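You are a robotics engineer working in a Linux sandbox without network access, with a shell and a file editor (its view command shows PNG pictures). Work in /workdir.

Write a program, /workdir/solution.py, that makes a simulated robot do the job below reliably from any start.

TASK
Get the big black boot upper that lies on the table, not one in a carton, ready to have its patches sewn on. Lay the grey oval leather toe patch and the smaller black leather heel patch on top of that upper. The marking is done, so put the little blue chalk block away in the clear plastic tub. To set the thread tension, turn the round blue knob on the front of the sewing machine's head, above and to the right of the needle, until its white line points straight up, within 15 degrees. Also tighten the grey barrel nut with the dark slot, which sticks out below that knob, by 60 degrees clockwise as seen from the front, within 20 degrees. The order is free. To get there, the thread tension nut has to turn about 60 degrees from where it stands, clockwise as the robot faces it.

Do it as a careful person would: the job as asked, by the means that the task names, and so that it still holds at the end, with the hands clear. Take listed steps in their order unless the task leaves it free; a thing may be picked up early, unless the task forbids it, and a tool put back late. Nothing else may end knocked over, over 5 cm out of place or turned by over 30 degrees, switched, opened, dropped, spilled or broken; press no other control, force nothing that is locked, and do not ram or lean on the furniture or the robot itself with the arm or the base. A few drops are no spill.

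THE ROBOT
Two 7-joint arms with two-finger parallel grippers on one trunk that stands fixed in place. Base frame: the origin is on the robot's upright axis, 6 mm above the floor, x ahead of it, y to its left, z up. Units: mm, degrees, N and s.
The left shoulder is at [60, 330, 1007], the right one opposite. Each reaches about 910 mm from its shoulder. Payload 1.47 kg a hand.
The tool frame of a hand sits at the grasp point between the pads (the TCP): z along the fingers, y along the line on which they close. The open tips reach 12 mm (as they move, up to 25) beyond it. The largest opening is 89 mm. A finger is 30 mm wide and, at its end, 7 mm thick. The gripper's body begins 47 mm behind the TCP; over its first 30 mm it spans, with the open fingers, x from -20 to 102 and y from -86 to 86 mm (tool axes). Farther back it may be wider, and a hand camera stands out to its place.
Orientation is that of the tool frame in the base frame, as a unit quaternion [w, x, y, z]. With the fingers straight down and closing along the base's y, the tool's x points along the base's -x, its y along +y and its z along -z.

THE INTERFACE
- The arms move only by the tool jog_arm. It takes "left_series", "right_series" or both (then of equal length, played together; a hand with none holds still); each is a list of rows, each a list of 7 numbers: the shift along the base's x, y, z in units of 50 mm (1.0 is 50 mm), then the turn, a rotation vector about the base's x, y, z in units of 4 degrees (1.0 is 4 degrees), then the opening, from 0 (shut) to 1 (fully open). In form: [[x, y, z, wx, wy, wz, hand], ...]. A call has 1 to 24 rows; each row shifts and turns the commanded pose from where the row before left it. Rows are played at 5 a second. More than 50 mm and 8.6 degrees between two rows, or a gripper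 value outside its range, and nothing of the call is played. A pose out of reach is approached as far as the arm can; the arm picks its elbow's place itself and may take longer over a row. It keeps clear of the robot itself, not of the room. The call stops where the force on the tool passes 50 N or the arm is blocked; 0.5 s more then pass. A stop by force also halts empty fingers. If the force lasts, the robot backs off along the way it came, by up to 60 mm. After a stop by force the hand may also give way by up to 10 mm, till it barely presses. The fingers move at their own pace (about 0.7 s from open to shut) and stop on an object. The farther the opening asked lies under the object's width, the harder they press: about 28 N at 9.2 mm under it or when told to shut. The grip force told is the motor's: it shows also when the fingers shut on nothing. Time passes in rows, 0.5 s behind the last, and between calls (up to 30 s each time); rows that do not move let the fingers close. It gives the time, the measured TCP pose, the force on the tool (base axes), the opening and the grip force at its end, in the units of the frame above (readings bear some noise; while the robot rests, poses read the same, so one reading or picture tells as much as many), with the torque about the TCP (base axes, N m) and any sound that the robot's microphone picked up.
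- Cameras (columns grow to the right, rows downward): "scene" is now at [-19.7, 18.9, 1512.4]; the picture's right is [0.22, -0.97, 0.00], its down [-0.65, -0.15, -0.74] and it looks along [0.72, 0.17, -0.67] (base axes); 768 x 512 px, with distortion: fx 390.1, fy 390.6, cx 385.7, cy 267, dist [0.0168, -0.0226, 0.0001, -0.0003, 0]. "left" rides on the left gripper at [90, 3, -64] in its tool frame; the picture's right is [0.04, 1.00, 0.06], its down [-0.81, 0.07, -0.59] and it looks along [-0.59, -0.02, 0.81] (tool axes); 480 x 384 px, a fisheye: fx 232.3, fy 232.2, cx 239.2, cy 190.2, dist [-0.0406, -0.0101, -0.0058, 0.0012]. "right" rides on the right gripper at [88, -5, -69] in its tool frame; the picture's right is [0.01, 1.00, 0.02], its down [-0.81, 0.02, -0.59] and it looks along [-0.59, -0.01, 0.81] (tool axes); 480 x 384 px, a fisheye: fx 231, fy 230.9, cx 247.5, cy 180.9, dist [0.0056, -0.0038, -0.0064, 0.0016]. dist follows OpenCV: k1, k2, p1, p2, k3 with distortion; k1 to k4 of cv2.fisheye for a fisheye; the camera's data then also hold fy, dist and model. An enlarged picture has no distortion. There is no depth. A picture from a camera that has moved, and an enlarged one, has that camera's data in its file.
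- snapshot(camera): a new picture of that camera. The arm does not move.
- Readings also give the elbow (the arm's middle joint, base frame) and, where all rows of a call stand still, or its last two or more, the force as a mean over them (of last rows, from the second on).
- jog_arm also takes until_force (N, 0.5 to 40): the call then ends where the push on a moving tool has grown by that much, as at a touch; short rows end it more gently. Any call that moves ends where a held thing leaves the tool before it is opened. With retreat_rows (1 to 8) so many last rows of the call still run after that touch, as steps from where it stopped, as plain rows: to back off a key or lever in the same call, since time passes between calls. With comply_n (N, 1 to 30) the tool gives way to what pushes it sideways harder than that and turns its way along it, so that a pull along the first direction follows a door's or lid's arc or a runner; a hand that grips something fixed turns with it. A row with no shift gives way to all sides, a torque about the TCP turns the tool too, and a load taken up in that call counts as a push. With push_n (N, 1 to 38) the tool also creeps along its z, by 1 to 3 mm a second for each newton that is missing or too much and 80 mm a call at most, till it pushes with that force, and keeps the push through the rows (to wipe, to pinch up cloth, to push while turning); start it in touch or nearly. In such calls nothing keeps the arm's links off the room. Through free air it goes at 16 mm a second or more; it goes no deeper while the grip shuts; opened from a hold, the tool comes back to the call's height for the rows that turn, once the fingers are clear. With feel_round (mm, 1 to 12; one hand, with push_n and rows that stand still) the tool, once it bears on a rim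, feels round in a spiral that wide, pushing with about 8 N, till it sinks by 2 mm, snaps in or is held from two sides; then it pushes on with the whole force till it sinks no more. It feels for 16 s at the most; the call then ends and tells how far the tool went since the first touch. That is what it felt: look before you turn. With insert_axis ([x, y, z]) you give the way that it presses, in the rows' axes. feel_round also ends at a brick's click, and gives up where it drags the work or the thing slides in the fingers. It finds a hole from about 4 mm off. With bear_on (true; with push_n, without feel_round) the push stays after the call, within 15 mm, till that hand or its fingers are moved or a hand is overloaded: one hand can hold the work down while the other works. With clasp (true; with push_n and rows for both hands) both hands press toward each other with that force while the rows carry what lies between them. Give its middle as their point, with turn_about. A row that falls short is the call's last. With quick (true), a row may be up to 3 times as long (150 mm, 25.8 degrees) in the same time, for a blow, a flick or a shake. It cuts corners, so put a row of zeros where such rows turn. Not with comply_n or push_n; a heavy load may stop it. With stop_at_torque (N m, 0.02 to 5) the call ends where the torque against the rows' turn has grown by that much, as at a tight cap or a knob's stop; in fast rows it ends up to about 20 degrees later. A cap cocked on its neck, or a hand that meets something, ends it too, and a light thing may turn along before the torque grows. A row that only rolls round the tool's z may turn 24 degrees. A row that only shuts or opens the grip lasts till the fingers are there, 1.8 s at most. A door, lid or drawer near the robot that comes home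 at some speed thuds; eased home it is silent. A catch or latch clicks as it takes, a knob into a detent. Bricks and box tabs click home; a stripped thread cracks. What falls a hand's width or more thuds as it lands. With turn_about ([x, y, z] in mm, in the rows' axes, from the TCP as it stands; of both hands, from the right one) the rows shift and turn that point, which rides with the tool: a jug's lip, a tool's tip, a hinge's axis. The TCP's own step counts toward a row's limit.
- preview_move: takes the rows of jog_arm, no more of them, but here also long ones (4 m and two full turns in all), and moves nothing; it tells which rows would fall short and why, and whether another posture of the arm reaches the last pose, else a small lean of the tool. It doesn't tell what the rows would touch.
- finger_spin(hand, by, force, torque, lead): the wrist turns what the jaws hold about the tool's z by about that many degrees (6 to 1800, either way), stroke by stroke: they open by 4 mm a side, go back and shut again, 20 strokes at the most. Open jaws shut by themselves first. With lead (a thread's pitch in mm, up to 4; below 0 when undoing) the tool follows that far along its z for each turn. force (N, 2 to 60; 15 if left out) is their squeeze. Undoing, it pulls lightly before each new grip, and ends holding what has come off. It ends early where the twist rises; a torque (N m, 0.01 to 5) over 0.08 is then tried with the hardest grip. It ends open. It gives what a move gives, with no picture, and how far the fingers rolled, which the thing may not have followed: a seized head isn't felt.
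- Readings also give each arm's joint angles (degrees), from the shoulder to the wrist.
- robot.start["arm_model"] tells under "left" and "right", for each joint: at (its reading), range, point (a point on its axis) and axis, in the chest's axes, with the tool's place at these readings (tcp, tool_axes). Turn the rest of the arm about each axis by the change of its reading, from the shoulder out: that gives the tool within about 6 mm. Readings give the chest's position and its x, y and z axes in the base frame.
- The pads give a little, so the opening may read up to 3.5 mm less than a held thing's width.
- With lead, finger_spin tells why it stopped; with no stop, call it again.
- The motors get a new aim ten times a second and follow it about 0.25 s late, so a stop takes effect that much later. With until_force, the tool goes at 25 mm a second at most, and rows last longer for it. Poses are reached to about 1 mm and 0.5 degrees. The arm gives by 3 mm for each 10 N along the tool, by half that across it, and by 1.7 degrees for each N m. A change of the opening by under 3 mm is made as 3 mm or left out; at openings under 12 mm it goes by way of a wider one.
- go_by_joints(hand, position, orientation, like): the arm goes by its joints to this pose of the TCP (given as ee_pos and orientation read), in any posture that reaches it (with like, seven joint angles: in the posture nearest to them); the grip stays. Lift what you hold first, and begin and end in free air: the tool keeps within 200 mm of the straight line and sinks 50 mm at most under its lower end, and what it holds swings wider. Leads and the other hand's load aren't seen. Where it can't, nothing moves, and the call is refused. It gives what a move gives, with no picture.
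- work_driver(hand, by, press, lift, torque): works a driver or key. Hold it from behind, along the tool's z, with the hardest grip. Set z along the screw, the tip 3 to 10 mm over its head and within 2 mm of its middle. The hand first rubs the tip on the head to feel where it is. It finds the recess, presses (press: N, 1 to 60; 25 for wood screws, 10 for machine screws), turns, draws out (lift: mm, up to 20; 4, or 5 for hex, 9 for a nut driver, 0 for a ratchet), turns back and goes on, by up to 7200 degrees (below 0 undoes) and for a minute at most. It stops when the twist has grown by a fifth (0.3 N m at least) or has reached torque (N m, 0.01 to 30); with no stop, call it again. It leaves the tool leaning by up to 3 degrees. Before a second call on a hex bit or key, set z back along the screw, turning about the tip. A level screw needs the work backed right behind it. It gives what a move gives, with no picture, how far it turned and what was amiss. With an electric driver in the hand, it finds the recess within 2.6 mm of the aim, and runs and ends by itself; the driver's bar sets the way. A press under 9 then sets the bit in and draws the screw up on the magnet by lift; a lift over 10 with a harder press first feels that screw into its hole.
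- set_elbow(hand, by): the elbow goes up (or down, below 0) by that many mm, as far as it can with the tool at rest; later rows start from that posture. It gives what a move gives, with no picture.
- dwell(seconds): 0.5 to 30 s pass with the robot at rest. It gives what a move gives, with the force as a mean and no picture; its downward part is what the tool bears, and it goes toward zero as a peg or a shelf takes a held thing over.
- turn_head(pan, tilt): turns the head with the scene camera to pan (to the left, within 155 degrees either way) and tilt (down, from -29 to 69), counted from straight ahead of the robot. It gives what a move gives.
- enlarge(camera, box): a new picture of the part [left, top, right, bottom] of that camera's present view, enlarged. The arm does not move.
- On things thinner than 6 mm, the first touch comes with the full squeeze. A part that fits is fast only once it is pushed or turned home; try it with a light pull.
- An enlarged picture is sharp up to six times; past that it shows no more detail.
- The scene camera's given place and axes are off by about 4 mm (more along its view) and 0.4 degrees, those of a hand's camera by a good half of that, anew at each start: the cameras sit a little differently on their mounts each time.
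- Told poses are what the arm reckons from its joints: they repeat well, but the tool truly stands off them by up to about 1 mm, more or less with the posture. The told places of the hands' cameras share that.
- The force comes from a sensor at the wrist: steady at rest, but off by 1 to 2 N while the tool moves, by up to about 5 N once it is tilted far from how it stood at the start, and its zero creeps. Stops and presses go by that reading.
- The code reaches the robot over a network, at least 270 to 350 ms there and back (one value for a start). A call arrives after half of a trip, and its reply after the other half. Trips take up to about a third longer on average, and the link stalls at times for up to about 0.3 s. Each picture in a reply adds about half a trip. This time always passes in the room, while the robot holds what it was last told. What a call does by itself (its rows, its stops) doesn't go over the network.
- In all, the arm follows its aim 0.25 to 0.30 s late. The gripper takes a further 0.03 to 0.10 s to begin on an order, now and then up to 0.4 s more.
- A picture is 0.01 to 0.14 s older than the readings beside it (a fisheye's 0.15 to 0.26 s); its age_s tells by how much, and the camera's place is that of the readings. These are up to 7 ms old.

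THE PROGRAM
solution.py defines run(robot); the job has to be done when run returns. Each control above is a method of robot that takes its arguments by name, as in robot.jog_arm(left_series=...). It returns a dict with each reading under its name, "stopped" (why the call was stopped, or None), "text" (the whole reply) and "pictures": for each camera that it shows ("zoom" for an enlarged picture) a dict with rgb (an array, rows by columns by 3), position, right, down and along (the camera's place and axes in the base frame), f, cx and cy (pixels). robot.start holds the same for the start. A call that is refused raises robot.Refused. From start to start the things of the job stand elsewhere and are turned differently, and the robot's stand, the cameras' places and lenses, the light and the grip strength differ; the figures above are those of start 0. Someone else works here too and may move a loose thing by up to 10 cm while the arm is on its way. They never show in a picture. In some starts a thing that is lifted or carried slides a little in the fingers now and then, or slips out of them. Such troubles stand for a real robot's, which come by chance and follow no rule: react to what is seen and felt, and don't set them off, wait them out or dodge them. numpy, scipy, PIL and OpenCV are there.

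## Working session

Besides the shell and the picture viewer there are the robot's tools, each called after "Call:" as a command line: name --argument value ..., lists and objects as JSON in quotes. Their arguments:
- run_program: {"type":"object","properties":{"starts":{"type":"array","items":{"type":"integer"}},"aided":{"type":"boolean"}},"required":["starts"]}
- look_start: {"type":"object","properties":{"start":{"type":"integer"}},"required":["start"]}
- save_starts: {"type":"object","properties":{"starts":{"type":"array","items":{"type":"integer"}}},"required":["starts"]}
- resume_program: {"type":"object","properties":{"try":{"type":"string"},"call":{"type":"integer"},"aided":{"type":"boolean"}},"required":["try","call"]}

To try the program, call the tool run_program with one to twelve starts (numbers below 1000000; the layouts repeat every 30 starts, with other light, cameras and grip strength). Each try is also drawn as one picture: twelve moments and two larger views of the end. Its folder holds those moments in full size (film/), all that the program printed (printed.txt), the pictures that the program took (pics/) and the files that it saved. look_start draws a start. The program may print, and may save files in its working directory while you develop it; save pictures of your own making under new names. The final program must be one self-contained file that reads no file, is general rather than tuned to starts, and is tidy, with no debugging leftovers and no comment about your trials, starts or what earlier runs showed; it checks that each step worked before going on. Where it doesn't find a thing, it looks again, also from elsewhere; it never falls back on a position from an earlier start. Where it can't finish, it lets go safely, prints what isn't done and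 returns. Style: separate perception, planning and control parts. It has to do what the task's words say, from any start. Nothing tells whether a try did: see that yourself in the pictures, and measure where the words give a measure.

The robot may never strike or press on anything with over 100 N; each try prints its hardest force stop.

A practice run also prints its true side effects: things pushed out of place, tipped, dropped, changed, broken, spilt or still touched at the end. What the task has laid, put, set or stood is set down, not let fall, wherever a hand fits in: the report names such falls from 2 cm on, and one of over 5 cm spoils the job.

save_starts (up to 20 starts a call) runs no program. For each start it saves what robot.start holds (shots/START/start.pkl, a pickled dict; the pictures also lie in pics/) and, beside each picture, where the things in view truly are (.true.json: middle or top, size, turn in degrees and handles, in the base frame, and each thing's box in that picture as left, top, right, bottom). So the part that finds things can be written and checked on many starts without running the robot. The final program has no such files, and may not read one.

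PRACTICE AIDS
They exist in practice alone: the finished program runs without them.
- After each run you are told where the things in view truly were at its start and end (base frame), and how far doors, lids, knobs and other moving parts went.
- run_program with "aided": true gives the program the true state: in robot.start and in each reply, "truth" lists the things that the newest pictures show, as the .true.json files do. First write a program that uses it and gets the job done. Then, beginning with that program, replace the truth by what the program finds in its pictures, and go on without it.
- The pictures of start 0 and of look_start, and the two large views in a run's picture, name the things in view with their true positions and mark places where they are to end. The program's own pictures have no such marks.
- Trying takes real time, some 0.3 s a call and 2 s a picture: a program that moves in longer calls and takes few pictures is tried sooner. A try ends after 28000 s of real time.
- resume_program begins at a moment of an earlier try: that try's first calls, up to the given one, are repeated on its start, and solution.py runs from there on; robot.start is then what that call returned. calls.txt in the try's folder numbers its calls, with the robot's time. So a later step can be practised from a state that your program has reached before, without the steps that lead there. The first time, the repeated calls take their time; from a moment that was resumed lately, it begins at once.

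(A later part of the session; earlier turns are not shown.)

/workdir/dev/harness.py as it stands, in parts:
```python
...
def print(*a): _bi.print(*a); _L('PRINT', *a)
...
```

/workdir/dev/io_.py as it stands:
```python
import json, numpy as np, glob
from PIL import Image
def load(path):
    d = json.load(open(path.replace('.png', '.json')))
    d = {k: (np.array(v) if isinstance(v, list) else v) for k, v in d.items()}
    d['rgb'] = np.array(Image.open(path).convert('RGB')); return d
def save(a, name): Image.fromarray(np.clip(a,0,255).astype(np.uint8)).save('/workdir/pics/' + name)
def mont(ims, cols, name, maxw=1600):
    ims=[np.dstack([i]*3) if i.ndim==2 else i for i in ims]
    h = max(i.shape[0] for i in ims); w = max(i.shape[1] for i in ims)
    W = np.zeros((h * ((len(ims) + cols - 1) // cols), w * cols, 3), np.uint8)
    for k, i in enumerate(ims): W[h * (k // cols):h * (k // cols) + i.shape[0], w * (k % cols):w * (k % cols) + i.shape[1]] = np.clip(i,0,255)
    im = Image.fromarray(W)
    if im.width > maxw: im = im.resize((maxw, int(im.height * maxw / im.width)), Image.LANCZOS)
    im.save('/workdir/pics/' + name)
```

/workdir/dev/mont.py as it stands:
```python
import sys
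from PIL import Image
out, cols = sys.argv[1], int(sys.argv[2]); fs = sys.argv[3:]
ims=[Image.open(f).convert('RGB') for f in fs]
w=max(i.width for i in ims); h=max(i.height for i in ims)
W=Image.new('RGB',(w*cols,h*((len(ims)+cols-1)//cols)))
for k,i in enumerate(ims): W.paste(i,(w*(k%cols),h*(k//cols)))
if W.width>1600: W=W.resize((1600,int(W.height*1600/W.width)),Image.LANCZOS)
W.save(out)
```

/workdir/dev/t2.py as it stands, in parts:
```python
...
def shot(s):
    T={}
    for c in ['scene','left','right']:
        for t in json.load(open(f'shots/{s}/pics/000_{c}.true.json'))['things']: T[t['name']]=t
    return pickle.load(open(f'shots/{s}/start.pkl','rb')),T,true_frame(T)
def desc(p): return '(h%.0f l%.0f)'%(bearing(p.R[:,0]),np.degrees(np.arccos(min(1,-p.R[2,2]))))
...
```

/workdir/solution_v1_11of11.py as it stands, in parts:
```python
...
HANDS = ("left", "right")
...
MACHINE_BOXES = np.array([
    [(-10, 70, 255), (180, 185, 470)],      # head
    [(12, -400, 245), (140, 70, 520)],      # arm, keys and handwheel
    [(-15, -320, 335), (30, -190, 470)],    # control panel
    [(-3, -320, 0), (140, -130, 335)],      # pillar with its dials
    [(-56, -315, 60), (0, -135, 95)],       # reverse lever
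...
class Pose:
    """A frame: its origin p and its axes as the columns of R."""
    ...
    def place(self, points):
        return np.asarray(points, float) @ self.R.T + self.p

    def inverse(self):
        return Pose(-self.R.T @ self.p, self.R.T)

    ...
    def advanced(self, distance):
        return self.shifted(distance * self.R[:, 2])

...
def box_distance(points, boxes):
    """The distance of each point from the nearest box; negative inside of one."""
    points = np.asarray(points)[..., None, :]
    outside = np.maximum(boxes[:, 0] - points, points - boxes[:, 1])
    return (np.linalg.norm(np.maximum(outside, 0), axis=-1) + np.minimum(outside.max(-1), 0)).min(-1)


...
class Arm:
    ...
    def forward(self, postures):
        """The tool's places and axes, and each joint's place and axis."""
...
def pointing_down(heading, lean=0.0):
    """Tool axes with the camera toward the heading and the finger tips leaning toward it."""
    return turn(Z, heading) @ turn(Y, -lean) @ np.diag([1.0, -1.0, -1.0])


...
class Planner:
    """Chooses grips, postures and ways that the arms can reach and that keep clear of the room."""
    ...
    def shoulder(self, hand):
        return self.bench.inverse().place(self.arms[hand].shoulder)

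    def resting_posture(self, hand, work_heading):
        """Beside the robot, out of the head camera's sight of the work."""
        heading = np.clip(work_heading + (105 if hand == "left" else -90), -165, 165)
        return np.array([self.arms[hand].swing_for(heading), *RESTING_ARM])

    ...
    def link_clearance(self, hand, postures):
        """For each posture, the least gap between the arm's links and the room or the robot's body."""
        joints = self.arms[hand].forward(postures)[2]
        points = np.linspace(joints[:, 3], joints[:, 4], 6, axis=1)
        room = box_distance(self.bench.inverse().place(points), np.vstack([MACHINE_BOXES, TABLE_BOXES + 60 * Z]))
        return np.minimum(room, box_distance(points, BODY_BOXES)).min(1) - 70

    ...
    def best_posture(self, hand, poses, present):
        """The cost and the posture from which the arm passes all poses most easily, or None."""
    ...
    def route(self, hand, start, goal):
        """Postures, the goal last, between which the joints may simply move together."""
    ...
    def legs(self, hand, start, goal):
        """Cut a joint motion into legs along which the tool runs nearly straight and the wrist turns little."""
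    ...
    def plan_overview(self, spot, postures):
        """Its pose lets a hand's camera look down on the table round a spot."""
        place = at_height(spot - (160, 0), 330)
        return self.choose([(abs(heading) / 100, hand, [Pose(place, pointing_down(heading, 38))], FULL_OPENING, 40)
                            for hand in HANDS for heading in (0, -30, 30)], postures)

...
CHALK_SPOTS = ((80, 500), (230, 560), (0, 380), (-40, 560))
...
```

```bash
cd /workdir && python3 dev/t21.py runs/035_start22 85 245; python3 dev/t21.py runs/035_start20 90 175; awk 'NR>=82 && NR<=150{printf "%s:%s%s ", $1, substr($4,1,3), int($2)}' runs/035_start22/calls.txt; echo; python3 dev/t2.py 22 | tail -3 | cut -c1-120
```

```text
94 [  5. 406. 136.] (h34 l10) tub (array([-1., -1.]), 0.99) 0.71
98 [ 14. 412.  82.] (h34 l10) tub (array([-1., -0.]), 1.0) 0.57
128 [ 80. 385. 135.] (h66 l10) tub (array([-2.,  2.]), 1.03) 0.98
132 [ 84. 395.  76.] (h66 l10) tub (array([-2.,  1.]), 1.02) 0.88
139 [151. 463. 127.] (h42 l40) tub (array([0., 2.]), 1.04) 0.9
141 [ 91. 410. 157.] (h42 l40) tub (array([-1.,  1.]), 1.04) 0.8
172 [ 77. 385. 134.] (h-114 l10) tub (array([-2., -3.]), 1.0) 0.81
175 [ 79. 386. 130.] (h-114 l10) tub (array([ 1., -4.]), 1.03) 0.85
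192 [ 78. 384. 134.] (h66 l10) tub (array([-2.,  1.]), 1.03) 0.98
195 [ 83. 394.  78.] (h66 l10) tub (array([-2.,  1.]), 1.02) 0.9
202 [151. 462. 127.] (h42 l40) tub (array([0., 2.]), 1.04) 0.86
204 [ 90. 410. 156.] (h42 l40) tub (array([-1.,  2.]), 1.04) 0.78
223 [ 44. 422. 134.] (h-24 l20) tub (array([1., 0.]), 1.03) 0.97
226 [ 64. 414.  74.] (h-24 l20) tub (array([1., 0.]), 1.03) 0.85
233 [150. 461. 125.] (h41 l40) tub (array([-0.,  2.]), 1.04) 0.9
[151. 466.]
101 [150. 455. 134.] (h-21 l20) tub (array([17., -6.]), 0.54) 0.73
104 [168. 449.  79.] (h-21 l20) tub None 0
112 [-67. 559. 132.] (h12 l0) tub (array([1., 0.]), 0.97) 0.79
114 [-144.  542.  162.] (h12 l0) tub (array([1., 2.]), 0.98) 0.74
138 [127. 467. 136.] (h-22 l30) tub (array([36., -1.]), 0.7) 0.16
141 [160. 453.  74.] (h-21 l30) tub None 0
160 [158. 475. 135.] (h-22 l40) tub None 0
164 [210. 454.  66.] (h-23 l40) tub None 0
171 [-67. 558. 131.] (h13 l0) tub (array([-1.,  2.]), 1.0) 0.78
173 [-146.  541.  161.] (h13 l0) tub (array([2., 1.]), 0.98) 0.84
174 [-146.  541.  161.] (h13 l0) tub (array([1., 1.]), 0.98) 0.84
[-68. 560.]
82:go_151 83:jog152 84:sna153 85:sna153 86:enl154 87:sna156 88:enl156 89:go_160 90:go_162 91:go_164 92:go_167 93:jog168 94:sna169 95:sna170 96:enl170 97:sna172 98:enl173 99:go_176 100:go_178 101:jog179 102:sna180 103:jog183 104:jog186 105:sna187 106:enl187 107:jog191 108:jog193 109:jog195 110:jog198 111:sna198 112:jog201 113:sna202 114:jog205 115:jog211 116:jog213 117:jog214 118:jog217 119:go_219 120:go_221 121:jog222 122:sna223 123:sna224 124:enl224 125:sna226 126:enl226 127:go_230 128:go_232 129:go_235 130:go_238 131:jog239 132:sna239 133:sna240 134:enl240 135:sna242 136:enl243 137:go_247 138:go_249 139:jog250 140:sna250 141:jog253 142:jog255 143:sna255 144:enl256 145:go_258 146:go_261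 147:jog262 148:sna262 149:sna263 150:enl263 
22 over right [ 25.  38.   0.  53. -36.  74.  72.] (h0 l38) (h0 l38) 3 0.2s
22 chalk right [ 6. 41.  0. 73. -3. 56. 15.] (h33 l10) (h33 l10) 4 0.3s
22 tub 1 (h42 l35) w 18.0 fall 23 0.2s
```

```bash
cd /workdir && cat > /tmp/t22.py <<'EOF'
import sys; sys.path.insert(0,'dev')
from t2 import *
d,T,F=shot(22); I=F.inverse(); P=Planner(d); P.bench=F
print('shoulders',P.shoulder('left'),P.shoulder('right'),d['head pan, tilt'])
q={h:P.resting_posture(h,d['head pan, tilt'][0]) for h in HANDS}
def show(h,x):
    J=I.place(P.arms[h].forward(x)[2][0]); print('  q',x,'joints',J[[1,3,4,6]].ravel(),'link gap',P.link_clearance(h,x[None]),'upper arm',box_distance(np.linspace(J[1],J[3],6),MACHINE_BOXES).min().round(),'wrist',box_distance(J[4:],MACHINE_BOXES).min().round())
for spot in CHALK_SPOTS[:2]:
    p=P.plan_overview(np.array(spot,float),q); print(spot,p.hand,desc(p.poses[0]))
    for x in P.route(p.hand,q[p.hand],p.posture):
        for leg in P.legs(p.hand,q[p.hand],x): show(p.hand,leg); q[p.hand]=leg
show('left',P.resting_posture('left',d['head pan, tilt'][0]))
for h in (66,-114):
    pose=Pose(np.array([79.,386,130]),pointing_down(h,10 if h>0 else -10)); r=P.best_posture('right',[pose,pose.advanced(95)],q['right']); print(h); show('right',r[1])
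EOF
python3 /tmp/t22.py; ls runs/035_start22/film; python3 dev/mont.py /tmp/m.png 2 runs/035_start22/film/*0[68]* 2>&1 | tail -1
```

```text
shoulders [-912.  403.  246.] [-477.  -93.  246.] [-28.1, 42.1]
(80, 500) right (h0 l38)
  q [-106.    1.   15.   71.  -25.  110.   32.] joints [-477.  -93.  246. -441. -138.  538. -248. -368.  720. -239. -453.  632.] link gap [233.] upper arm 434.0 wrist 280.0
  q [-38.  -1.  14.  50. -27.  91.  58.] joints [-477.  -93.  246. -430.  -78.  540. -232.  -15.  823. -110.  -24.  805.] link gap [210.] upper arm 436.0 wrist 310.0
  q [ 26.  15.  11.  36. -32.  71.  38.] joints [-477.  -93.  246. -438.   24.  517. -379.  230.  795. -319.  335.  817.] link gap [174.] upper arm 432.0 wrist 488.0
  q [ 25.  38.   0.  53. -36.  74.  72.] joints [-477.  -93.  246. -388.  111.  443. -250.  428.  510. -172.  500.  448.] link gap [229.] upper arm 378.0 wrist 344.0
00_0s.png
01_18s.png
02_41s.png
03_78s.png
04_104s.png
05_131s.png
06_163s.png
07_206s.png
08_256s.png
09_354s.png
10_440s.png
11_527s.pngTraceback (most recent call last):
  File "/tmp/t22.py", line 9, in <module>
    p=P.plan_overview(np.array(spot,float),q); print(spot,p.hand,desc(p.poses[0]))
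  File "<string>", line 1005, in plan_overview
  File "<string>", line 914, in choose
t2.Trouble: no arm can reach it safely
```

```bash
cd /workdir && ls && wc -l src/*.py solution.py && cat dev/build.sh && cat /tmp/t22.py
```

```text
__pycache__
dev
pics
runs
shots
solution.py
solution_v1_11of11.py
src
src_v2
src_v3
src_v4
src_v5
src_v6
start0
summ.py
   228 src/a_common.py
   425 src/b_perception.py
   411 src/c_planning.py
   117 src/d_control.py
   413 src/e_job.py
  1594 solution.py
  3188 total
#!/bin/bash
cd /workdir
if [ "$1" = final ]; then cat src/[a-e]_*.py > solution.py; else cat src/[a-e]_*.py dev/harness.py $1 > solution.py; fi
python3 -m py_compile solution.py
import sys; sys.path.insert(0,'dev')
from t2 import *
d,T,F=shot(22); I=F.inverse(); P=Planner(d); P.bench=F
print('shoulders',P.shoulder('left'),P.shoulder('right'),d['head pan, tilt'])
q={h:P.resting_posture(h,d['head pan, tilt'][0]) for h in HANDS}
def show(h,x):
    J=I.place(P.arms[h].forward(x)[2][0]); print('  q',x,'joints',J[[1,3,4,6]].ravel(),'link gap',P.link_clearance(h,x[None]),'upper arm',box_distance(np.linspace(J[1],J[3],6),MACHINE_BOXES).min().round(),'wrist',box_distance(J[4:],MACHINE_BOXES).min().round())
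for spot in CHALK_SPOTS[:2]:
    p=P.plan_overview(np.array(spot,float),q); print(spot,p.hand,desc(p.poses[0]))
    for x in P.route(p.hand,q[p.hand],p.posture):
        for leg in P.legs(p.hand,q[p.hand],x): show(p.hand,leg); q[p.hand]=leg
show('left',P.resting_posture('left',d['head pan, tilt'][0]))
for h in (66,-114):
    pose=Pose(np.array([79.,386,130]),pointing_down(h,10 if h>0 else -10)); r=P.best_posture('right',[pose,pose.advanced(95)],q['right']); print(h); show('right',r[1])
```

```bash
cd /workdir && cat src/a_common.py src/b_perception.py | head -c 29000
```

```text
"""Get a boot upper ready for sewing.

The robot sets the blue knob, tightens the tension nut, lays the two leather
patches on the upper and puts the chalk into the tub.

Units are mm, degrees and N. Nearly everything is reckoned in the *bench frame*,
which is found anew in every run: its origin lies on the table top under the
root of the blue knob, x points into the machine's front, y to the left, z up.

Parts: geometry and shapes, perception (pictures in, places out), planning
(places in, poses and postures out), control (talks to the robot), the job.
"""
import itertools
from contextlib import contextmanager, suppress
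from dataclasses import dataclass, replace

import cv2
import numpy as np
from scipy import ndimage, optimize
from scipy.spatial.transform import Rotation

# =============================================================================
# Geometry and shapes
# =============================================================================

X, Y, Z = np.eye(3)
HANDS = ("left", "right")
CUBE_CORNERS = np.array(list(itertools.product((-1.0, 1.0), repeat=3)))

# The sewing machine and its table, in the bench frame.
LANDMARKS = {
    "warning label": ("yellow", (20, -123, 351)),
    "knob": ("blue", (-13, 0, 368)),
    "speed dial": ("blue", (7, -284, 176)),
    "bed sticker": ("blue", (-19, -166, 0)),
    "back-tack key": ("blue", (-9, -257, 361)),
    "power switch": ("red", (-11, -296, 363)),
}
KNOB_FACE = np.array([-19.0, 0.0, 368.0])
KNOB_DEPTH, KNOB_RADIUS = 12.0, 16.0
NUT_FACE = np.array([-25.0, 46.5, 296.5])
SLOT_LENGTH, SLOT_WIDTH = 6.0, 1.2
MACHINE_BOXES = np.array([
    [(-10, 70, 255), (180, 185, 470)],      # head
    [(12, -400, 245), (140, 70, 520)],      # arm, keys and handwheel
    [(-15, -320, 335), (30, -190, 470)],    # control panel
    [(-3, -320, 0), (140, -130, 335)],      # pillar with its dials
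    [(-56, -315, 60), (0, -135, 95)],       # reverse lever
    [(20, 35, 0), (100, 125, 200)],         # post
    [(0, 25, 0), (110, 125, 40)],           # its foot
    [(20, 85, 175), (100, 145, 260)],       # needle and roller foot
    [(-10, -1200, 0), (400, -380, 130)],    # bobbin tray and winder
    [(190, -1200, 0), (500, -340, 1000)],   # thread stand
], float)
CONTROL_BOXES = np.array([
    [(-20, -17, 351), (15, 17, 385)],       # knob
    [(-27, 28, 278), (15, 65, 315)],        # nut
], float)
TABLE_BOXES = np.array([
    [(-150, -1200, -700), (362, 630, 0)],
    [(-800, -1200, -700), (0, -275, 0)],    # the wing on the right
], float)

# The robot's shoulder bar and its neck with the head, in the base frame.
BODY_BOXES = np.array([
    [(-150, -420, 0), (140, 420, 800)],
    [(-200, -90, 800), (0, 90, 1600)],
], float)

# Nominal sizes of the loose things; the pictures give the actual scale.
CHALK_STANDING = np.array([29.0, 17.5, 29.0])
CHALK_LYING = np.array([29.0, 29.0, 17.5])
CHALK_EDGE_RADIUS = 3.0
TUB_RIM_RADIUS, TUB_FOOT_RADIUS, TUB_HEIGHT = 46.5, 36.5, 77.0
SEAT_HEIGHT, LOWEST_SEAT = 40.0, 12.0      # of the upper's leather where the patches go
PATCH_AREA = (4000.0, 7800.0)

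FULL_OPENING = 89.0
FINGER_WIDTH = 30.0


class Trouble(Exception):
    """A step did not go as planned."""


class Refusal(Trouble):
    """The robot did not take a call; nothing has moved."""


class Slipped(Trouble):
    """What the hand carried has left the fingers."""


def unit(vector):
    vector = np.asarray(vector, float)
    return vector / np.linalg.norm(vector, axis=-1, keepdims=True)


def turn(axis, degrees):
    return Rotation.from_rotvec(unit(axis) * np.radians(degrees)).as_matrix()


def wrapped(degrees, period=360.0):
    return (degrees + period / 2) % period - period / 2


def bearing(vector):
    return float(np.degrees(np.arctan2(vector[1], vector[0])))


def compass(count):
    """Evenly spread unit vectors in the plane."""
    angles = np.arange(count) * 2 * np.pi / count
    return np.stack([np.cos(angles), np.sin(angles)], -1)


def at_height(xy, z=0.0):
    xy = np.asarray(xy, float)
    return np.concatenate([xy, np.full(xy.shape[:-1] + (1,), z)], -1)


@dataclass(frozen=True)
class Pose:
    """A frame: its origin p and its axes as the columns of R."""
    p: np.ndarray
    R: np.ndarray

    def __matmul__(self, other):
        return Pose(self.place(other.p), self.R @ other.R)

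    def place(self, points):
        return np.asarray(points, float) @ self.R.T + self.p

    def inverse(self):
        return Pose(-self.R.T @ self.p, self.R.T)

    def shifted(self, by):
        return Pose(self.p + by, self.R)

    def advanced(self, distance):
        return self.shifted(distance * self.R[:, 2])

    def rolled(self, degrees):
        return Pose(self.p, self.R @ turn(Z, degrees))

    def swung(self, pivot, axis, degrees):
        rotation = turn(axis, degrees)
        return Pose(pivot + rotation @ (self.p - pivot), rotation @ self.R)

    def step_to(self, other):
        """The shift and the rotation vector (degrees) that lead to another pose."""
        return other.p - self.p, Rotation.from_matrix(other.R @ self.R.T).as_rotvec(degrees=True)


def tip_reach(opening):
    """How far the finger tips stand out beyond the TCP."""
    return float(np.interp(opening, (0, 18, 30, 45, 65, 89), (24.5, 25.0, 24.8, 23.5, 19.8, 12.0)))


def hand_spheres(opening):
    """Spheres (x, y, z, radius) in the tool frame that fill the hand and its camera."""
    half, tip = opening / 2, tip_reach(opening)
    knuckle = (np.interp(opening, (18, 45, 89), (48, 46, 38)), np.interp(opening, (18, 45, 89), (72, 77, 83)))
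    finger = [(x, half + 3.5, tip - back, 3.5) for x in (-12, 0, 12) for back in np.arange(3.5, 42, 7)]
    finger += [(x, half + 10, tip - back, 4.5) for x in (-5, 5) for back in range(13, 48, 8)]
    finger += [(x, half + 9, tip - back, 6) for x in (-9, 9) for back in (48, 58, 68)]
    finger += [(x, half + out, tip - back, 6.5) for x in (-3, 3)
               for out, back in np.vstack([np.linspace((12, 46), (27, 60), 4), np.linspace((32, 63), knuckle, 4)])]
    finger += [(x, y, -59, 12) for x in (-16, 0, 16) for y in (8, 24, 40)]
    finger += [(0, 22, -82, 32), (0, 18, -120, 34)]
    middle = [(0, 0, z, 42) for z in (-150, -190, -230)] + [(91, 0, -80, 23), (60, 0, -103, 10)]
    return np.vstack([finger, np.multiply(finger, (1, -1, 1, 1)), middle])


def box_distance(points, boxes):
    """The distance of each point from the nearest box; negative inside of one."""
    points = np.asarray(points)[..., None, :]
    outside = np.maximum(boxes[:, 0] - points, points - boxes[:, 1])
    return (np.linalg.norm(np.maximum(outside, 0), axis=-1) + np.minimum(outside.max(-1), 0)).min(-1)


@dataclass(frozen=True)
class Dial:
    """The knob or the nut: the middle of its face and its mark's angle, clockwise from straight up."""
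    face: np.ndarray
    angle: float
    period: float       # the mark looks the same after this turn


@dataclass(frozen=True)
class Sheet:
    """A flat thing as seen from above."""
    outline: np.ndarray
    centre: np.ndarray
    heading: float      # of its long axis
    area: float


@dataclass(frozen=True)
class Chalk:
    pose: Pose
    size: np.ndarray

    def corner_centres(self):
        """The centres of the spheres that round its corners."""
        return self.pose.place(CUBE_CORNERS * (self.size / 2 - CHALK_EDGE_RADIUS))


@dataclass(frozen=True)
class Tub:
    centre: np.ndarray
    scale: float

    @property
    def height(self):
        return TUB_HEIGHT * self.scale

    def holds(self, chalk):
        return np.linalg.norm(chalk.pose.p[:2] - self.centre) < TUB_FOOT_RADIUS * self.scale

    def wall_distance(self, points):
        section = np.stack([np.linalg.norm(points[..., :2] - self.centre, axis=-1), points[..., 2]], -1)
        foot = np.array([TUB_FOOT_RADIUS, 0]) * self.scale - (1.5, 0)
        wall = np.array([TUB_RIM_RADIUS - TUB_FOOT_RADIUS, TUB_HEIGHT]) * self.scale
        share = np.clip((section - foot) @ wall / (wall @ wall), 0, 1)
        return np.linalg.norm(section - foot - share[..., None] * wall, axis=-1) - 1.0


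# =============================================================================
# Perception
# =============================================================================

class Picture:
    """A camera picture, with the camera's place given in a chosen frame.

    own_hand holds spheres (x, y, z, radius) of the hand that carries the camera.
    """

    def __init__(self, data, frame, own_hand=()):
        into_frame = frame.inverse()
        self.rgb = np.asarray(data["rgb"], np.float32)
        self.size = np.array(self.rgb.shape[1::-1])
        self.eye = into_frame.place(data["position"])
        self.axes = np.array([data["right"], data["down"], data["along"]]) @ into_frame.R.T
        self.focal = np.array([data["f"], data.get("fy", data["f"])])
        self.middle = np.array([data["cx"], data["cy"]])
        self.fisheye = data.get("model") == "fisheye"
        self.distortion = np.array(data.get("dist", np.zeros(5)), float)
        self.own_hand = own_hand

    def pixels(self, points):
        x, y, z = np.moveaxis((np.asarray(points, float) - self.eye) @ self.axes.T, -1, 0)
        k = self.distortion
        if self.fisheye:
            radius = np.hypot(x, y) + 1e-9
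            angle = np.arctan2(radius, z)
            gain = angle * np.polyval([*k[::-1], 1], angle ** 2) / radius
        else:
            z = np.maximum(z, 1e-3)
            gain = np.polyval([k[4], k[1], k[0], 1], np.minimum((x * x + y * y) / z ** 2, 2)) / z
        return np.stack([x * gain, y * gain], -1) * self.focal + self.middle

    def rays(self, pixels):
        matrix = np.array([[self.focal[0], 0, self.middle[0]], [0, self.focal[1], self.middle[1]], [0, 0, 1]])
        undistort = cv2.fisheye.undistortPoints if self.fisheye else cv2.undistortPoints
        flat = undistort(np.array(pixels, float).reshape(-1, 1, 2), matrix, self.distortion)
        return unit(at_height(flat.reshape(-1, 2), 1.0) @ self.axes)

    def box_round(self, points):
        """The part of the picture that holds the points, as a box to enlarge."""
        pixels = self.pixels(points)
        middle = (pixels.min(0) + pixels.max(0)) / 2
        half = np.clip(np.ptp(pixels, axis=0), self.size[0] / 6, self.size) / 2
        middle = np.clip(middle, half, self.size - half)
        return [int(round(edge)) for edge in (*(middle - half), *(middle + half))]

    def colours_at(self, points):
        pixels = np.clip(self.pixels(points), -1, self.size).astype(np.float32)
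        return cv2.remap(self.rgb, pixels, None, cv2.INTER_LINEAR, borderMode=cv2.BORDER_REPLICATE)

    def shows(self, points):
        """Which points lie in the picture, hidden neither by the machine nor by the hand."""
        pixels = self.pixels(points)
        shown = ((pixels >= 1) & (pixels <= self.size - 2)).all(-1)
        sight = points - self.eye + 1e-6
        for low, high in MACHINE_BOXES:
            first, second = (low - self.eye) / sight, (high - self.eye) / sight
            enters, leaves = np.minimum(first, second).max(-1), np.maximum(first, second).min(-1)
            shown &= np.maximum(enters, 0) > np.minimum(leaves, 1)
        sight = unit(sight)
        if self.fisheye:
            shown &= sight @ self.axes[2] > np.cos(np.radians(58))
        for *centre, radius in self.own_hand:
            offset = centre - self.eye
            if offset @ self.axes[2] > radius + 10:
                shown &= sight @ offset < np.sqrt(offset @ offset - (radius + 5) ** 2)
        return shown


class FlatView:
    """A picture redrawn to scale on a plane, between two corners in the plane's coordinates."""

    def __init__(self, picture, low, high, step, origin=(0, 0, 0), axes=(X, Y)):
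        self.picture, self.low, self.step = picture, np.array(low, float), step
        grid = np.meshgrid(np.arange(low[0], high[0], step), np.arange(low[1], high[1], step))
        self.grid = np.stack(grid, -1)
        self.points = origin + self.grid @ np.array(axes)
        self.rgb = picture.colours_at(self.points)

    def coordinates(self, pixels):
        return self.low + np.asarray(pixels, float) * self.step

    def sample(self, image, coordinates):
        pixels = (coordinates - self.low) / self.step
        return ndimage.map_coordinates(image, [pixels[..., 1], pixels[..., 0]], order=1, mode="nearest")

    def blurred(self, image, sigma):
        return cv2.GaussianBlur(np.float32(image), (0, 0), sigma / self.step)

    def brightness(self):
        return np.log(self.rgb.mean(-1) + 5)

    def grain(self):
        """The fine pattern, without the shading."""
        return self.blurred(self.brightness(), 0.8) - self.blurred(self.brightness(), 3.0)

    def grown(self, mask, by):
        """The mask widened by so many mm, or narrowed if that is negative."""
        if by < 0:
            return ~self.grown(~mask, -by)
        return cv2.distanceTransform(np.uint8(~mask), cv2.DIST_L2, 5) <= by / self.step

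    def opened(self, mask, radius):
        return self.grown(self.grown(mask, -radius), radius)

    def filled(self, outline):
        corners = np.int32(np.round((outline - self.low) / self.step))
        return cv2.fillPoly(np.zeros(self.grid.shape[:2], np.uint8), [corners], 1) > 0

    def open_table(self):
        """Where the table's top is in sight."""
        return self.picture.shows(self.points) & (box_distance(self.points, TABLE_BOXES) <= 0)

    def sheets(self, mask, least_area):
        """The mask's regions, the largest first."""
        found = []
        for contour in contours(mask):
            outline = self.coordinates(contour)
            m = cv2.moments(outline.astype(np.float32))
            if m["m00"] >= least_area:
                centre = np.array([m["m10"], m["m01"]]) / m["m00"]
                found.append(Sheet(outline, centre, bearing((m["mu20"] - m["mu02"], 2 * m["mu11"])) / 2, m["m00"]))
        return sorted(found, key=lambda sheet: -sheet.area)


def contours(mask):
    found = cv2.findContours(np.uint8(mask), cv2.RETR_EXTERNAL, cv2.CHAIN_APPROX_NONE)[0]
    return [contour[:, 0] for contour in found if len(contour) > 4]


def without_cast(rgb):
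    """The colours scaled so that the picture's light and pale parts are grey."""
    grey = rgb.mean(-1)
    tints = rgb / grey[..., None]
    pale = (np.ptp(tints, axis=-1) < 0.4) & (grey >= np.percentile(grey, 70))
    return rgb / np.median(tints[pale], axis=0) if pale.any() else rgb


def colour_mask(rgb, colour):
    r, g, b = np.moveaxis(without_cast(cv2.GaussianBlur(rgb, (0, 0), 0.7) + 4), -1, 0)
    if colour == "blue":
        return (b > 1.55 * r) & (b > 1.15 * g) & (b > 35)
    if colour == "yellow":
        return (g > 1.7 * b) & (g > 0.72 * r) & (r > 0.85 * g) & (r > 70)
    return (r > 1.9 * g) & (r > 1.8 * b) & (g < 2 * b) & (r > 60)


def blob_centres(picture, colour):
    moments = [cv2.moments(cv2.convexHull(contour)) for contour in contours(colour_mask(picture.rgb, colour))]
    least_area = (picture.focal[0] / 80) ** 2
    return np.array([(m["m10"] / m["m00"], m["m01"] / m["m00"]) for m in moments if m["m00"] > least_area])


def bench_pose(numbers):
    return Pose(np.array(numbers[:3]), turn(Z, numbers[3]))


def find_bench(picture):
    """The bench frame, from the machine's coloured parts in a picture given in the base frame."""
    blobs = {colour: blob_centres(picture, colour) for colour in ("yellow", "blue", "red")}
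    if not len(blobs["yellow"]) or not len(blobs["blue"]):
        return None
    marks = [(blobs[colour], point) for colour, point in LANDMARKS.values() if len(blobs[colour])]
    label, knob = (np.array(LANDMARKS[name][1]) for name in ("warning label", "knob"))

    def misses(numbers):
        """From each landmark to the nearest blob of its colour, in mm across the view."""
        points = bench_pose(numbers).place([point for _, point in marks])
        offsets = [min(seen - pixel, key=np.linalg.norm) for (seen, _), pixel in zip(marks, picture.pixels(points))]
        return offsets / picture.focal * np.linalg.norm(points - picture.eye, axis=1)[:, None]

    guesses = []
    for to_label, to_knob in itertools.product(picture.rays(blobs["yellow"]), picture.rays(blobs["blue"])):
        if max(to_label[2], to_knob[2]) < -0.05:
            knobs = np.arange(400, 1500, 4)[:, None] * to_knob
            spans = to_label * (knobs[:, 2:] + label[2] - knob[2]) / to_label[2] - knobs
            best = np.abs(np.linalg.norm(spans, axis=1) - np.linalg.norm(label - knob)).argmin()
            yaw = bearing(spans[best]) - bearing(label - knob)
            guesses.append([*(picture.eye + knobs[best] - turn(Z, yaw) @ knob), yaw])
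    guesses.sort(key=lambda guess: np.minimum(np.linalg.norm(misses(guess), axis=1), 60).sum())
    for guess in guesses[:5]:
        fit = optimize.least_squares(lambda numbers: misses(numbers).ravel(), guess, loss="cauchy", f_scale=5)
        if (np.linalg.norm(misses(fit.x), axis=1) < 6).sum() >= 4:
            return bench_pose(fit.x)
    return None


def front_view(picture, middle, half_width, step):
    """The machine's front round a point; coordinates run up and to the right, so bearings run clockwise."""
    return FlatView(picture, (-half_width,) * 2, (half_width,) * 2, step, middle, (Z, -Y))


def read_knob(picture, face):
    """The knob near an expected place; its mark is the one streak in it that is not blue."""
    view, body_view = (front_view(picture, face + depth * X, 45, 0.2) for depth in (0, KNOB_DEPTH / 2))
    knobs, bodies = (each.sheets(colour_mask(each.rgb, "blue"), 2 * KNOB_RADIUS ** 2) for each in (view, body_view))
    if not knobs or not bodies:
        return None
    whole_knob = view.grown(view.grown(view.filled(knobs[0].outline), 6), -6)
    lines = [line for line in view.sheets(view.opened(whole_knob & ~colour_mask(view.rgb, "blue"), 0.4), 8)
             if 4 < np.linalg.norm(line.outline - line.centre, axis=1).max() < 9]
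    if not lines:
        return None
    middle, line = bodies[0].centre, lines[0]
    outward = bearing(line.centre - middle)
    return Dial(face + middle[0] * Z - middle[1] * Y, outward + wrapped(line.heading - outward, 180), 360.0)


def along_its_edges(picture, nut):
    """The nut with its slot's angle taken anew from the slot's two long edges."""
    view = front_view(picture, nut.face, SLOT_LENGTH, 0.1)
    along, across = np.moveaxis(view.grid @ turn(Z, nut.angle)[:2, :2], -1, 0)
    rightward, upward = np.gradient(view.blurred(view.brightness(), 0.2))
    slopes = (upward + 1j * rightward)[(np.abs(along) < SLOT_LENGTH / 4) & (np.abs(across) < SLOT_WIDTH)]
    return replace(nut, angle=float(np.angle((slopes ** 2).sum(), deg=True) / 2 + 90))


def read_nut(picture, face):
    """The nut near an expected place; its mark is a short dark slot amid the plain, even face."""
    view = front_view(picture, face, 22, 0.2)
    grey = view.blurred(view.brightness(), 0.15)
    offsets = view.grid[:71, :71] - view.grid[35, 35]

    def mean_over(part, image=grey):
        return cv2.filter2D(image, -1, np.float32(part / part.sum()))

    ring = np.abs(np.linalg.norm(offsets, axis=-1) - 0.9 * SLOT_LENGTH) < 0.8
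    unevenness = np.sqrt(np.abs(mean_over(ring, np.hypot(*np.gradient(view.blurred(grey, 0.3), view.step)) ** 2)))
    weight = (np.linalg.norm(view.grid, axis=-1) < 15) / (1 + (unevenness / 0.095) ** 4)
    best_contrast, best = 0.13, None
    for angle in range(0, 180, 3):
        along, across = np.moveaxis(offsets @ turn(Z, angle)[:2, :2], -1, 0)
        contrasts = []
        for half in (np.abs(along - SLOT_LENGTH * side / 4) < SLOT_LENGTH / 4 for side in (-1, 1)):
            slot = mean_over(half & (np.abs(across) < SLOT_WIDTH / 2))
            contrasts += [mean_over(half & (np.abs(across - side * SLOT_WIDTH) < SLOT_WIDTH / 2)) - slot
                          for side in (-1, 1)]
        contrast = np.prod(np.maximum(contrasts, 0), axis=0) ** 0.25 * weight
        if contrast.max() > best_contrast:
            up, right = view.grid.reshape(-1, 2)[contrast.argmax()]
            best_contrast, best = contrast.max(), Dial(face + up * Z - right * Y, float(angle), 180.0)
    return best and along_its_edges(picture, best)


def reconcile(dials, tool_axes, largest_error):
    """One reading from two that were taken at different rolls of a hand, or None if they disagree.

    The camera's own error turns with the hand, which tells it from the dial's place.
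    """
    first, second = dials
    equations = np.vstack([np.hstack([np.eye(2), axes[1:, :2]]) for axes in tool_axes])
    y, z, *camera_error = np.linalg.solve(equations, np.concatenate([dial.face[1:] for dial in dials]))
    difference = wrapped(second.angle - first.angle, first.period)
    if abs(difference) > 15 or np.linalg.norm(camera_error) > largest_error:
        return None
    return Dial(np.array([first.face[0], y, z]), first.angle + difference / 2, first.period)


def table_white(rgb, table):
    grey = rgb.mean(-1)
    return np.median(rgb[table & (grey >= np.percentile(grey[table], 70))], axis=0)


def leather_mask(view, table):
    """What is dark and colourless, measured against the white table."""
    rgb = view.blurred(view.rgb, 1.0)
    shade = rgb / table_white(rgb, table)
    return (shade.mean(-1) < 0.6) & (np.ptp(shade, axis=-1) < 0.3 * shade.max(-1) + 0.02)


def patch_mask(view, table):
    """Leather that is much darker than the table right round it, which a soft shadow is not."""
    grey = view.blurred(view.rgb.mean(-1), 1.0) * table
    surround = ndimage.grey_closing(grey, size=int(110 / view.step))
    return table & leather_mask(view, table) & (grey < 0.68 * surround)


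def find_upper(picture):
    """The part of the boot upper that lies over the table."""
    view = FlatView(picture, (-170, -400), (370, 640), 2.0)
    table = view.open_table()
    if not table.any():
        return None
    leather = ndimage.binary_fill_holes(leather_mask(view, table) & table)
    bulk = view.opened(leather | (view.grid[..., 0] < TABLE_BOXES[0, 0, 0] + 5), 44)
    uppers = view.sheets(leather & view.grown(bulk, 3), 30000)
    return uppers[0] if uppers else None


def find_loose_leather(picture, upper, tub):
    """Patches, or parts of patches, beside the upper.

    Left out are the tub, whose wall mirrors dark things, and the table's edge, past which dark things show.
    """
    view = FlatView(picture, (-330, picture.eye[1] - 370), (200, picture.eye[1] + 370), 1.2)
    table = view.open_table()
    if not table.any():
        return []
    loose = patch_mask(view, table) & ~view.grown(view.filled(upper.outline), 4)
    if tub:
        loose &= ~view.filled(tub_outline(picture.eye, tub.centre, tub.scale)[0])
    return [sheet for sheet in view.sheets(view.opened(loose, 8), 800)
            if sheet.area < 2 * PATCH_AREA[1] and box_distance(at_height(sheet.centre, -100), TABLE_BOXES) < -14]


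def share_in_place(picture, patch):
    """How much of a patch's known place, as far as it is in sight, is covered by leather."""
    view = FlatView(picture, patch.centre - 110, patch.centre + 110, 1.0)
    table = view.open_table()
    place = table & view.filled(patch.outline)
    return float(patch_mask(view, table)[place].mean()) if place.any() else 0.0


def find_covered(earlier, later, upper):
    """The parts of the upper whose shade or grain has changed between two pictures."""
    before, after = (FlatView(picture, upper.centre - 200, upper.centre + 200, 0.8, SEAT_HEIGHT * Z)
                     for picture in (earlier, later))
    leather = after.grown(after.filled(upper.outline), -15)
    shade = after.blurred(after.brightness() - before.brightness(), 3)
    shade -= np.median(shade[leather])
    old_grain, new_grain = (view.blurred(np.abs(view.grain()), 4) + 0.004 for view in (before, after))
    changed = (np.abs(shade) > 0.08) | (new_grain < 0.6 * old_grain)
    return after.sheets(after.opened(after.grown(changed & leather, 2), 12), 1200)


def find_height(pictures, spot):
    """The height of the surface round a spot: there its grain agrees in two pictures from different places.

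    More is taken in on the camera's side of the spot, which the hand does not hide.
    """
    middle = spot + 10 * unit(pictures[-1].eye[:2] - spot)

    def agreement(height):
        views = [FlatView(picture, middle - 27, middle + 27, 0.5, height * Z) for picture in pictures]
        first, second = (np.tanh(view.grain() / 0.05) for view in views)
        shared, *own = (views[0].blurred(product, 4) for product in (first * second, first ** 2, second ** 2))
        return shared / np.sqrt(own[0] * own[1] + 1e-9)

    agreements = np.array([agreement(height) for height in range(2 * int(SEAT_HEIGHT))])
    heights, sure = agreements.argmax(0), agreements.max(0) > 0.6
    surface = max((sure & (np.abs(heights - height) <= 12) for height in range(len(agreements))), key=np.sum)
    return float(np.median(heights[surface])) if surface.mean() > 0.12 else None


def shadow(eye, points):
    """Where points appear on the table's plane when they are seen from the eye."""
    return eye[:2] + (points[..., :2] - eye[:2]) * eye[2] / (eye[2] - points[..., 2:])


def find_chalk(picture, near=None):
    """The chalk: the blue region whose outline fits a block that stands or lies on the table."""
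    view = (FlatView(picture, (-170, -120), (420, 680), 1.5) if near is None
            else FlatView(picture, near - 70, near + 70, 0.4))
    directions = compass(36)

    def block(numbers, size):
        x, y, heading, scale = numbers
        return Chalk(Pose(np.array([x, y, size[2] * scale / 2]), turn(Z, heading)), size * scale)

    def misfit(numbers, size, extents):
        corners = block(numbers, size).corner_centres()
        lift = picture.eye[2] / (picture.eye[2] - corners[:, 2:])
        slant = (corners[:, :2] - picture.eye[:2]) @ directions.T * lift / picture.eye[2]
        model = shadow(picture.eye, corners) @ directions.T + CHALK_EDGE_RADIUS * lift * np.hypot(1, slant)
        return np.append(model.max(0) - extents, 30 * (numbers[3] - 1))

    best_error, best = 2.5, None
    for blob in view.sheets(colour_mask(view.rgb, "blue") & picture.shows(view.points), 250)[:6]:
        extents = (blob.outline @ directions.T).max(0) + view.step / 2
        for size, heading in itertools.product((CHALK_STANDING, CHALK_LYING), (10, 55, 100, 145)):
            fit = optimize.least_squares(misfit, [*blob.centre, heading, 1], args=(size, extents),
                                         x_scale=(1, 1, 4, 0.05), max_nfev=25)
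            chalk, error = block(fit.x, size), np.sqrt(np.mean(fit.fun ** 2))
            on_table = box_distance(at_height(fit.x[:2]), TABLE_BOXES) < 5
            if error < best_error and 0.8 < fit.x[3] < 1.2 and on_table:
                best_error, best = error, chalk
    return best


def tub_outline(eye, centres, scale):
    """Points on the outline of a tub at each centre, on the table's plane, and their outward normals."""
    normals = compass(48)
    lift = eye[2] / (eye[2] - TUB_HEIGHT * scale)
    foot = centres[..., None, :] + TUB_FOOT_RADIUS * scale * normals
    rim = eye[:2] + (centres[..., None, :] + TUB_RIM_RADIUS * scale * normals - eye[:2]) * lift
    return np.where(((rim - foot) * normals).sum(-1, keepdims=True) > 0, rim, foot), normals


def find_tub(picture, near=None):
    """The clear tub. All round its outline it dims the white table and veils what is dark; its floor stays light."""
    low, high = ((-140, 130), (345, 610)) if near is None else (near - 30, near + 30)
    corners = tub_outline(picture.eye, np.array([low, high], float), 1.1)[0].reshape(-1, 2)
    view = FlatView(picture, corners.min(0), corners.max(0), np.ptp(corners, axis=0).max() / 500)
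    table = view.open_table()
    if not table.any():
        return None
    tone = np.log((view.rgb + 5) / (table_white(view.rgb, table) + 5))
    shown = np.float32(view.grown(picture.shows(view.points), -3))
    dark = view.blurred(tone[..., 2] < -0.7, 3) * shown

    def score(tones, centres, scale, gap):
        points, normals = tub_outline(picture.eye, centres, scale)
        (red_in, blue_in), (red_out, blue_out) = ([view.sample(tones[..., channel], points + side * normals)
                                                   for channel in (0, 2)] for side in (-gap, gap))
        dimming = (red_out - red_in) * (red_in > -1.0)
        veiling = (blue_in - blue_out) * (blue_in < -0.35)
        on_white = view.sample(tones[..., 2], points + (gap + 4) * normals) > -0.4
        weights = view.sample(shown, points)
        edge = (np.tanh(np.where(on_white, dimming, veiling) / 0.05) * weights).sum(-1)
        floor = view.sample(dark, centres[..., None, :] + 0.7 * TUB_FOOT_RADIUS * normals).mean(-1)
        return edge / np.maximum(weights.sum(-1), 30) - np.maximum(floor - 0.3, 0)

    grid = np.stack(np.meshgrid(*(np.arange(a, b, 3.0) for a, b in zip(low, hi
```

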